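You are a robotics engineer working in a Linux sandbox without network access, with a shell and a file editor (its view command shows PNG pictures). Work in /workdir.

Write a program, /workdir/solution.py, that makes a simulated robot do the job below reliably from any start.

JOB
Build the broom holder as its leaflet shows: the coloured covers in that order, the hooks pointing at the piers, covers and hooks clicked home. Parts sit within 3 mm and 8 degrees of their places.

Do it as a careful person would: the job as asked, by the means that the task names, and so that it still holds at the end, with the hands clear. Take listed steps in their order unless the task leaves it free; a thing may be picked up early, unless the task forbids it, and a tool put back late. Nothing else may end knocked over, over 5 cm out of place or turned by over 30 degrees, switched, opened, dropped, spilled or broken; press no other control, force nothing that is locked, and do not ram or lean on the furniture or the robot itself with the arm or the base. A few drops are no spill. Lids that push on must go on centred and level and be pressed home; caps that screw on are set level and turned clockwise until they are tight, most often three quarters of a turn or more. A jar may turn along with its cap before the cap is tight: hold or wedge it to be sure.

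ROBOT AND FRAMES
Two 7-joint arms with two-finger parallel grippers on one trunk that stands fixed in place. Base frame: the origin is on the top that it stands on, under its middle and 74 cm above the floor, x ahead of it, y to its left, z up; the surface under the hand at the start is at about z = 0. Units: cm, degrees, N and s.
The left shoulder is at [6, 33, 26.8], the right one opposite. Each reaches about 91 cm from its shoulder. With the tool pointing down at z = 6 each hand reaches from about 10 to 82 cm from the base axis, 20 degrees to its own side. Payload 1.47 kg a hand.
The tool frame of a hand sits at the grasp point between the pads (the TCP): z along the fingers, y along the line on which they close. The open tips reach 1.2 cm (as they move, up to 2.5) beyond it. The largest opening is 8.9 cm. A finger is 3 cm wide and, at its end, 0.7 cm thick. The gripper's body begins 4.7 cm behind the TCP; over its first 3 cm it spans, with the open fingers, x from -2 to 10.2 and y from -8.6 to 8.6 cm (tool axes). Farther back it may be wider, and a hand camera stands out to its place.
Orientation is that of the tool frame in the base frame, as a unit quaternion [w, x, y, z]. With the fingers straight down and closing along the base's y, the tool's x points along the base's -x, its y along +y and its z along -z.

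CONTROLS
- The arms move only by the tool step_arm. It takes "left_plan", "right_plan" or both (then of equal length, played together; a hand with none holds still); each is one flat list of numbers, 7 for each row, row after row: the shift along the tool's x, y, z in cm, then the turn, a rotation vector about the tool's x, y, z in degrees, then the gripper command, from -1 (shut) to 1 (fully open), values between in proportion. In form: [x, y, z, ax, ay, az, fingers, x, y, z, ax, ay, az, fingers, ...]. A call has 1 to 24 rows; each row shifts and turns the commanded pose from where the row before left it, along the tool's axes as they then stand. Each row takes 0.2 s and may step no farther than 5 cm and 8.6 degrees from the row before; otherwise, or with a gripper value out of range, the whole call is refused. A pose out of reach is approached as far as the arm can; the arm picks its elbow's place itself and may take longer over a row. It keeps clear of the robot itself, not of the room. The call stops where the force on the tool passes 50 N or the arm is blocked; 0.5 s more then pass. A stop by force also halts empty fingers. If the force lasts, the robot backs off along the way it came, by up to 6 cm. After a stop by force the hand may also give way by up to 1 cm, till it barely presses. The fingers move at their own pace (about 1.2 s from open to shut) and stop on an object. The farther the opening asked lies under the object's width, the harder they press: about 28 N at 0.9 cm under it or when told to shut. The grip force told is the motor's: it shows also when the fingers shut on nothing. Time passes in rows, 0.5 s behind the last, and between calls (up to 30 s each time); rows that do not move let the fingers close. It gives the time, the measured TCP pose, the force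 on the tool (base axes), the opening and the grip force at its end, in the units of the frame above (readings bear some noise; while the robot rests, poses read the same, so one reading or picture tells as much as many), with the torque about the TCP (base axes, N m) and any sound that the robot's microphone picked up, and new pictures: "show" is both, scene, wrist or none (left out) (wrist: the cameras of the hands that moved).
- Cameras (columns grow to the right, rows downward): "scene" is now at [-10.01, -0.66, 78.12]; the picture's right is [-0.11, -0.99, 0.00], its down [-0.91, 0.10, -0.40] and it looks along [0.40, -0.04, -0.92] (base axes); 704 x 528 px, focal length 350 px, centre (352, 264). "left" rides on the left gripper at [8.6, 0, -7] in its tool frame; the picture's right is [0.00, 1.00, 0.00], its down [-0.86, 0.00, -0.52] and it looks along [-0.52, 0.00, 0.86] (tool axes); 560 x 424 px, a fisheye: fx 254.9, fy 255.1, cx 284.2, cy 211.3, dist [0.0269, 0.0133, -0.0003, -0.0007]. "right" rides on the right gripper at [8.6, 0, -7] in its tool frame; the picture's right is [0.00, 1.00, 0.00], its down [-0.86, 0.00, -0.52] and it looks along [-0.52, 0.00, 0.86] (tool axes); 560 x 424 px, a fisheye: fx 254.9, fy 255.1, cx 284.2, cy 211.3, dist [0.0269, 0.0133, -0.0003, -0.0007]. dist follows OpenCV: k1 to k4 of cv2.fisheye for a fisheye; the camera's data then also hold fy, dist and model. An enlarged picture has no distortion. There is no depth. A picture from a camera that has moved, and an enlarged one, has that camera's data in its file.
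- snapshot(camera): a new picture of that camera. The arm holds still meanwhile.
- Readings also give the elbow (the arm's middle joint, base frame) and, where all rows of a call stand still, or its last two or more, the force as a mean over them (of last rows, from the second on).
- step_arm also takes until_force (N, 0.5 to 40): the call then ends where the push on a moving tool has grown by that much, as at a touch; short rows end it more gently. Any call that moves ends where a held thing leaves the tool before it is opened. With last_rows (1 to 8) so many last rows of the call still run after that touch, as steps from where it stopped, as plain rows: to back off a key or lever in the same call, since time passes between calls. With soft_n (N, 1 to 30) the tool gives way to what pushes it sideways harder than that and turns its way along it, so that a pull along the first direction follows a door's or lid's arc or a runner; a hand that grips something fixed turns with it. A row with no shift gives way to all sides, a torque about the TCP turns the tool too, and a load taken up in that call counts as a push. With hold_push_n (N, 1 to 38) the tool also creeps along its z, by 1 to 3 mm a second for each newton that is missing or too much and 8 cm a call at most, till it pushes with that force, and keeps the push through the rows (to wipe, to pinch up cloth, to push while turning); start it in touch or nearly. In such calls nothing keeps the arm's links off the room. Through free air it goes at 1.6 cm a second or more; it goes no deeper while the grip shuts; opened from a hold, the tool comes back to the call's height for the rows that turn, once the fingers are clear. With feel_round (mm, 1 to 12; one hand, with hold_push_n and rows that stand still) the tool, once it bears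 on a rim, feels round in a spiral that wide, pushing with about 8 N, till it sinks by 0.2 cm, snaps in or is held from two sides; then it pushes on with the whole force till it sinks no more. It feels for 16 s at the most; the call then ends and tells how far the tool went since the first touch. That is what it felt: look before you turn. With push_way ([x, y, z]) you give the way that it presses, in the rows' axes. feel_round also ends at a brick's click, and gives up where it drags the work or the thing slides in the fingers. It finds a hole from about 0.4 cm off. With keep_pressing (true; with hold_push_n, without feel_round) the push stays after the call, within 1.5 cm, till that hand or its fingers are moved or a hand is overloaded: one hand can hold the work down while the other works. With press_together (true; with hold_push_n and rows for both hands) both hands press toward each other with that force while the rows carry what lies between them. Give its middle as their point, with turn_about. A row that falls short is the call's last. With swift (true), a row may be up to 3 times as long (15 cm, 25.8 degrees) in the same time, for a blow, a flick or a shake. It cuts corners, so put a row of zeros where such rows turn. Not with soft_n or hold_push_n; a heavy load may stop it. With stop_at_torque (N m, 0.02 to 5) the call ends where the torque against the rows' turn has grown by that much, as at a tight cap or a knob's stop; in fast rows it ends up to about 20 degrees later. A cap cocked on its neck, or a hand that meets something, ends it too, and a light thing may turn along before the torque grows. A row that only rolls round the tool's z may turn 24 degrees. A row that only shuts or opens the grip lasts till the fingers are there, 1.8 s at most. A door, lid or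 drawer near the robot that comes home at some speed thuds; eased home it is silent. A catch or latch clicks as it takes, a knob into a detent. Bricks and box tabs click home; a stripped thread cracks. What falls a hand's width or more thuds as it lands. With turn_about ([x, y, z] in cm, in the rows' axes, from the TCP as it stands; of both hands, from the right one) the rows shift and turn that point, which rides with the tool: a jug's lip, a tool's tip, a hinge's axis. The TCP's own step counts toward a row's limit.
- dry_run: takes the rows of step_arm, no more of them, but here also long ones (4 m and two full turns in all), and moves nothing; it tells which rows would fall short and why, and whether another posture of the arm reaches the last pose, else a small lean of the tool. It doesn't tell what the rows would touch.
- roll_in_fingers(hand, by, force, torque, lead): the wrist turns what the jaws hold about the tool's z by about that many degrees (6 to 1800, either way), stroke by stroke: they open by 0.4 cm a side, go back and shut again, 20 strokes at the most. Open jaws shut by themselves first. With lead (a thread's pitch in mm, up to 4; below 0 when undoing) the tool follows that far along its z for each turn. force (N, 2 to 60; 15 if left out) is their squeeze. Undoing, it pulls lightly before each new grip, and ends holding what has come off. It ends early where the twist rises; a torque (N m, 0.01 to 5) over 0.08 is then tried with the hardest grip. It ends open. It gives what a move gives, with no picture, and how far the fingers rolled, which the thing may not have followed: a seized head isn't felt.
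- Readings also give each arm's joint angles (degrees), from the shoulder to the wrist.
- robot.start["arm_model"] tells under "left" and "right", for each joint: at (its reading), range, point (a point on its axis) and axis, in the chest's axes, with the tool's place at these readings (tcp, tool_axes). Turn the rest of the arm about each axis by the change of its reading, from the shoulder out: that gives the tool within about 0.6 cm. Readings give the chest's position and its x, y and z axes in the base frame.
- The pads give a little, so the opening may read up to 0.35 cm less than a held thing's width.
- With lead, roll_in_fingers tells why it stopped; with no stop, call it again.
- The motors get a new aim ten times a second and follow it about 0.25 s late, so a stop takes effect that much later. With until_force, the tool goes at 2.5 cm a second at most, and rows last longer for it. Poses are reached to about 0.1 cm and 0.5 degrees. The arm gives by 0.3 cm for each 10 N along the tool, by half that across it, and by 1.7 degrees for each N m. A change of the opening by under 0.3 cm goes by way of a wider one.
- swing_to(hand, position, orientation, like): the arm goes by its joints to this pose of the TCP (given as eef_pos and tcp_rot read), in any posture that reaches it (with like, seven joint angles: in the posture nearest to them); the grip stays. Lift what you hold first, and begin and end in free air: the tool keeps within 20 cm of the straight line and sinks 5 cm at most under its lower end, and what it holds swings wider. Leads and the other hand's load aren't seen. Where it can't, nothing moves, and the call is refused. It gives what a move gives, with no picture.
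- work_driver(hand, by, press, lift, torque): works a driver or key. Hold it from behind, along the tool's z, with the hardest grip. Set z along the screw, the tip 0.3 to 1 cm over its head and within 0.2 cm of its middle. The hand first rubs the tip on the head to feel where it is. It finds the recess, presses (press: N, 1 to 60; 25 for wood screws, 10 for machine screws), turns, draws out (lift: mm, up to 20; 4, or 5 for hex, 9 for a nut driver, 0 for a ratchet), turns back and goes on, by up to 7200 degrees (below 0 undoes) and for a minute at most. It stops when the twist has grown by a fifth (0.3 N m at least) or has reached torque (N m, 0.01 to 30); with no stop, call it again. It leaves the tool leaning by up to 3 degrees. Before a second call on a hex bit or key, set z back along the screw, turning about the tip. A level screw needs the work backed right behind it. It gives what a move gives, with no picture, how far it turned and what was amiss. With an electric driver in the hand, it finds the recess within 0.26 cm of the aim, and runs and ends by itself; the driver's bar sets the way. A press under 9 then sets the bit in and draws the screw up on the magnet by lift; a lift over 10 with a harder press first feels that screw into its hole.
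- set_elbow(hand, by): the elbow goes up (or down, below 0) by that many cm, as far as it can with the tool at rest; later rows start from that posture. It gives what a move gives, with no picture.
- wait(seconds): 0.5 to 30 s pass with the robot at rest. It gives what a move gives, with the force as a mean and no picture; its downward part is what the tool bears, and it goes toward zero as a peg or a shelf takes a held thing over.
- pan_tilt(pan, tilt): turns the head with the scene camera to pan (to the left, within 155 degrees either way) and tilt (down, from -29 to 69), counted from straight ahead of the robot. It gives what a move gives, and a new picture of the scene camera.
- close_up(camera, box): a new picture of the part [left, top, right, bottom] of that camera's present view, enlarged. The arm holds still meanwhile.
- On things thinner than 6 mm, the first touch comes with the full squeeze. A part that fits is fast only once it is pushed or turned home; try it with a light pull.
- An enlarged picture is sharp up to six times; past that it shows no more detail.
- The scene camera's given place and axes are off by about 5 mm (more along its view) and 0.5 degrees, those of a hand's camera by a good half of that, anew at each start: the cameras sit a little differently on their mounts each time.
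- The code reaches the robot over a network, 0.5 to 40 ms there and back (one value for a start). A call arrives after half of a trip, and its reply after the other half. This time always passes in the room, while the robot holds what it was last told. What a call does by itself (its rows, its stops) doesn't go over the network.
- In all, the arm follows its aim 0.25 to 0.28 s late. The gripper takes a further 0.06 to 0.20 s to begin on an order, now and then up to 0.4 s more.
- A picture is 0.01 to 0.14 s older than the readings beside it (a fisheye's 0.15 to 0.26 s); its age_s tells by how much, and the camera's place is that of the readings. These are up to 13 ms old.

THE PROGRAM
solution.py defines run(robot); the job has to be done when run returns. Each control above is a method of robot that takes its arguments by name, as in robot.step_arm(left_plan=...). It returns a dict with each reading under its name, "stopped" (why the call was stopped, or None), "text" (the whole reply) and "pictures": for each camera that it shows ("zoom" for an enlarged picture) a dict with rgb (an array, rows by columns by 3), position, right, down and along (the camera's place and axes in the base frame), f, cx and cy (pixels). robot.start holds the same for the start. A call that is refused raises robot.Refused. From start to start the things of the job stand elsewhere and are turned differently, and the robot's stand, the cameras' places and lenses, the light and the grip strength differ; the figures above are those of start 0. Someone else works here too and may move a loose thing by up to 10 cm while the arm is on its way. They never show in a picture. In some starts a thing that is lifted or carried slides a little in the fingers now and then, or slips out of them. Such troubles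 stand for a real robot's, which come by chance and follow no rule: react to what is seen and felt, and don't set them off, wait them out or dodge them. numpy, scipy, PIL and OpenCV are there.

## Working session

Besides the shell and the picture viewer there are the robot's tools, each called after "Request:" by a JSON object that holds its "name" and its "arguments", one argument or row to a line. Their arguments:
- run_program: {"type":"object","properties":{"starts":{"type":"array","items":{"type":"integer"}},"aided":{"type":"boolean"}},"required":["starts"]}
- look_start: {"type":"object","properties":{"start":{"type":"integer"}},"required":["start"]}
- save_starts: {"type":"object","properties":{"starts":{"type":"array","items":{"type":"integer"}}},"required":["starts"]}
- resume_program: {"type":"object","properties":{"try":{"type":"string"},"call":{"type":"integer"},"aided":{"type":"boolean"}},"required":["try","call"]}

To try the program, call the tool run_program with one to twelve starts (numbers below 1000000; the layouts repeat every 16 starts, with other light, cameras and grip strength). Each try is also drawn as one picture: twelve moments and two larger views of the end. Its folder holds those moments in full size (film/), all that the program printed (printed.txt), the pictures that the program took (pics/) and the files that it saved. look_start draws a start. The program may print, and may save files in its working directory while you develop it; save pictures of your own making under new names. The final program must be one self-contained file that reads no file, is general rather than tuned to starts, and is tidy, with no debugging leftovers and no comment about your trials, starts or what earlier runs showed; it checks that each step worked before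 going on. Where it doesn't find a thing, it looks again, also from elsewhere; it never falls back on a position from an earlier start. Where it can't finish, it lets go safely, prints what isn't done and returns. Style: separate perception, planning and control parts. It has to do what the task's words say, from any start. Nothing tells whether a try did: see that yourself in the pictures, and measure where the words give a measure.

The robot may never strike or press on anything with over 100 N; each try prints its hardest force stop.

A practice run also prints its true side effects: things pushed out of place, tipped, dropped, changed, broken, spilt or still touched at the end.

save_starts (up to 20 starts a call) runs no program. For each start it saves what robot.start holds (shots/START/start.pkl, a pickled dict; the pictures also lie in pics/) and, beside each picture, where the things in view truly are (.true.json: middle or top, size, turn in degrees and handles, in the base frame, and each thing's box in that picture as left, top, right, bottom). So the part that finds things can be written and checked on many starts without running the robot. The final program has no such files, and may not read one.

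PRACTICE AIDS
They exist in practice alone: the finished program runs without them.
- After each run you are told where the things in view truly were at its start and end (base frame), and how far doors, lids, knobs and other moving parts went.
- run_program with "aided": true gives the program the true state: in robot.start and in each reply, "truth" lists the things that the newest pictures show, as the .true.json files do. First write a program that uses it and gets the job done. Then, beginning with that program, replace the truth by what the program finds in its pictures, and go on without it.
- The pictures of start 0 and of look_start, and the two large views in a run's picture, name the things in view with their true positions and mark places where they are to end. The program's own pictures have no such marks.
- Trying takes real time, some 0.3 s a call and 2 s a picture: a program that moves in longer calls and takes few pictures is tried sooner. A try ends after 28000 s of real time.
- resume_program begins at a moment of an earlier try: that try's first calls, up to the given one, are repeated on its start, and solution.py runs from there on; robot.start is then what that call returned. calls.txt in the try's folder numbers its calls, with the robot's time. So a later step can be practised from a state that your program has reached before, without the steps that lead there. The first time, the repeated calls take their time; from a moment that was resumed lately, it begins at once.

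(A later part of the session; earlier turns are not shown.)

View /workdir/pics/axle1015.png

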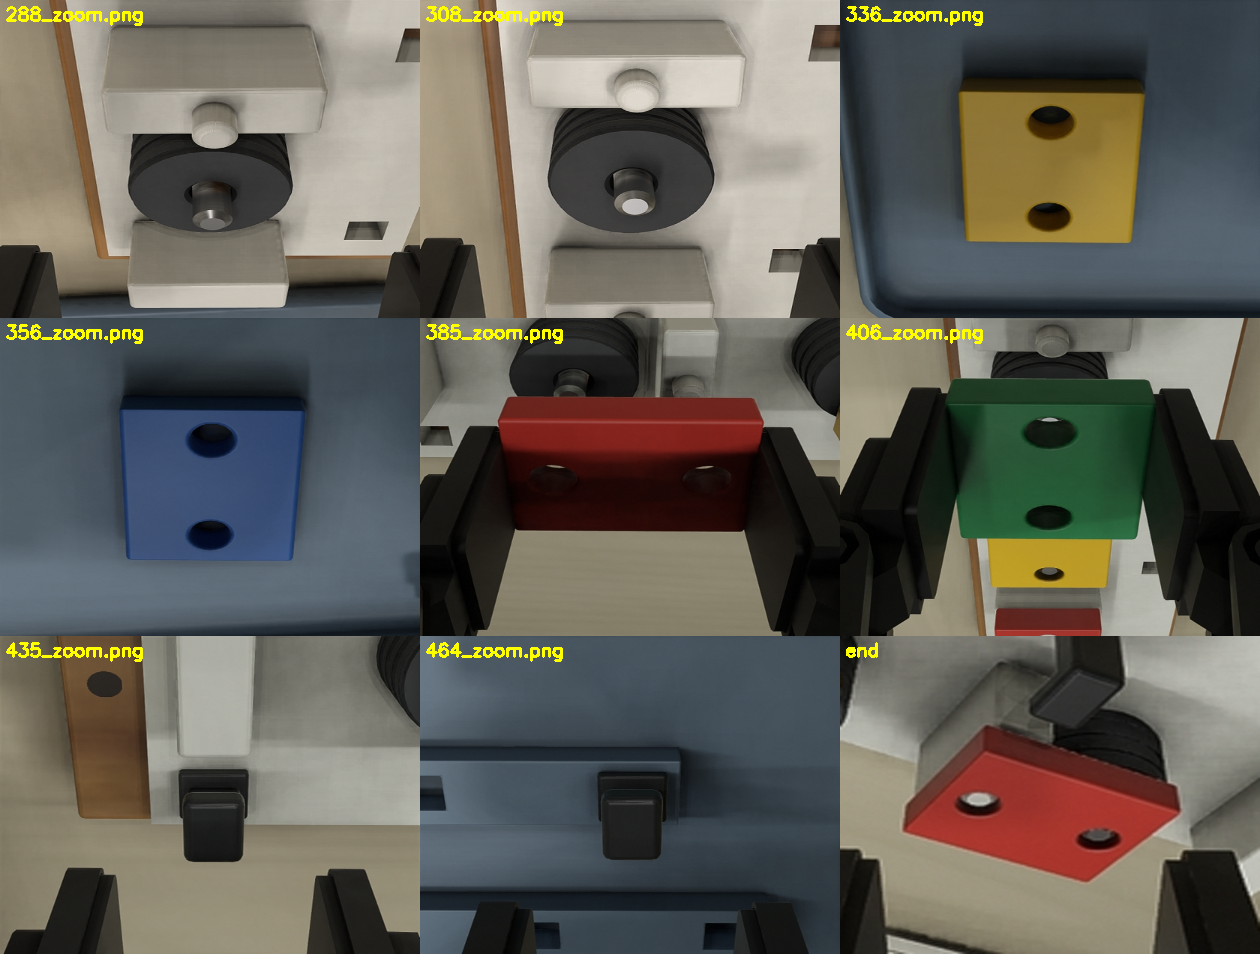

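View /workdir/runs/040_start1017/film.png

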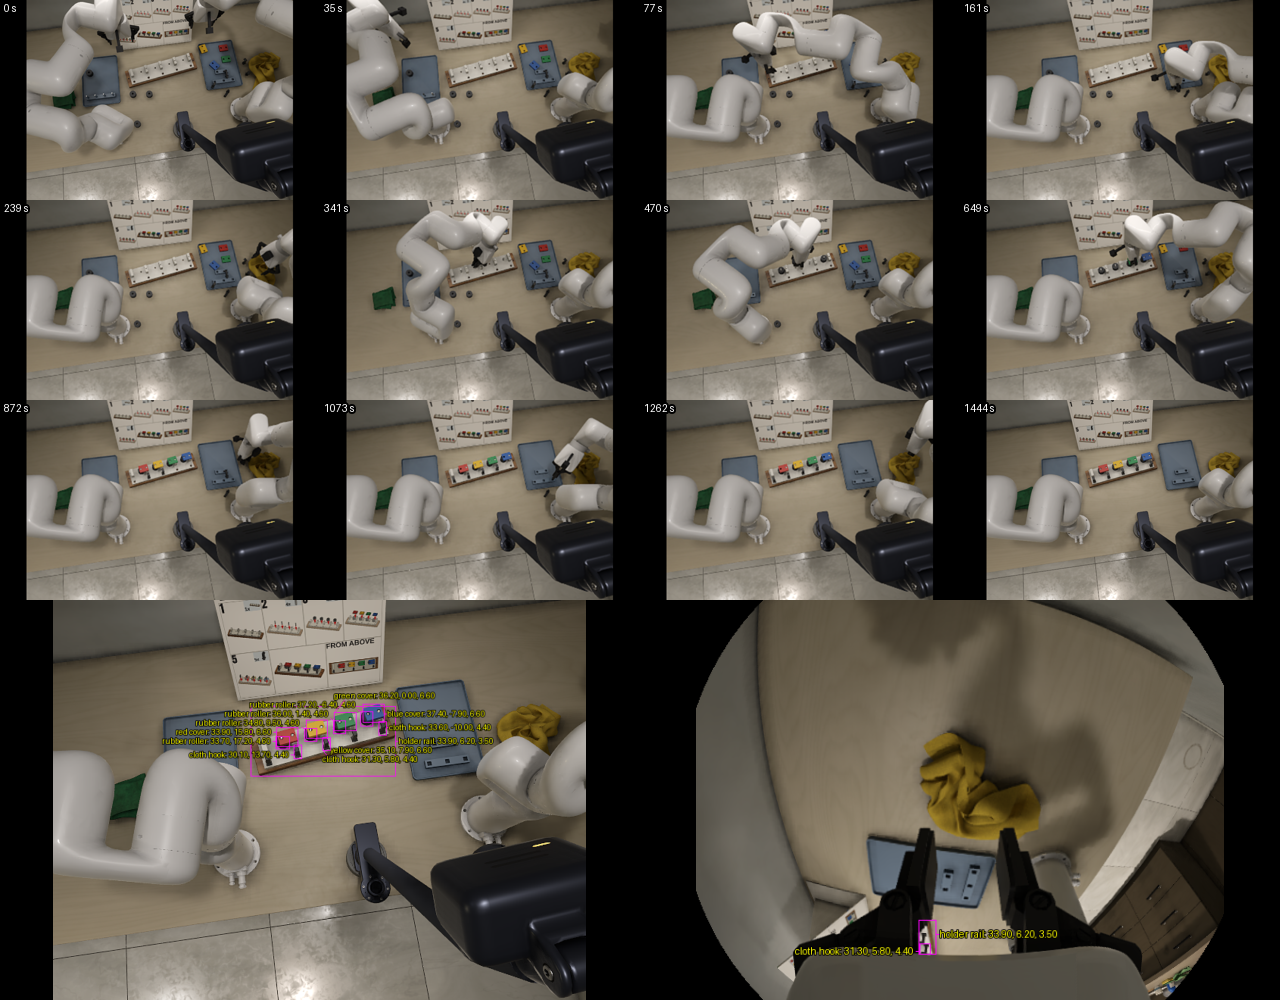

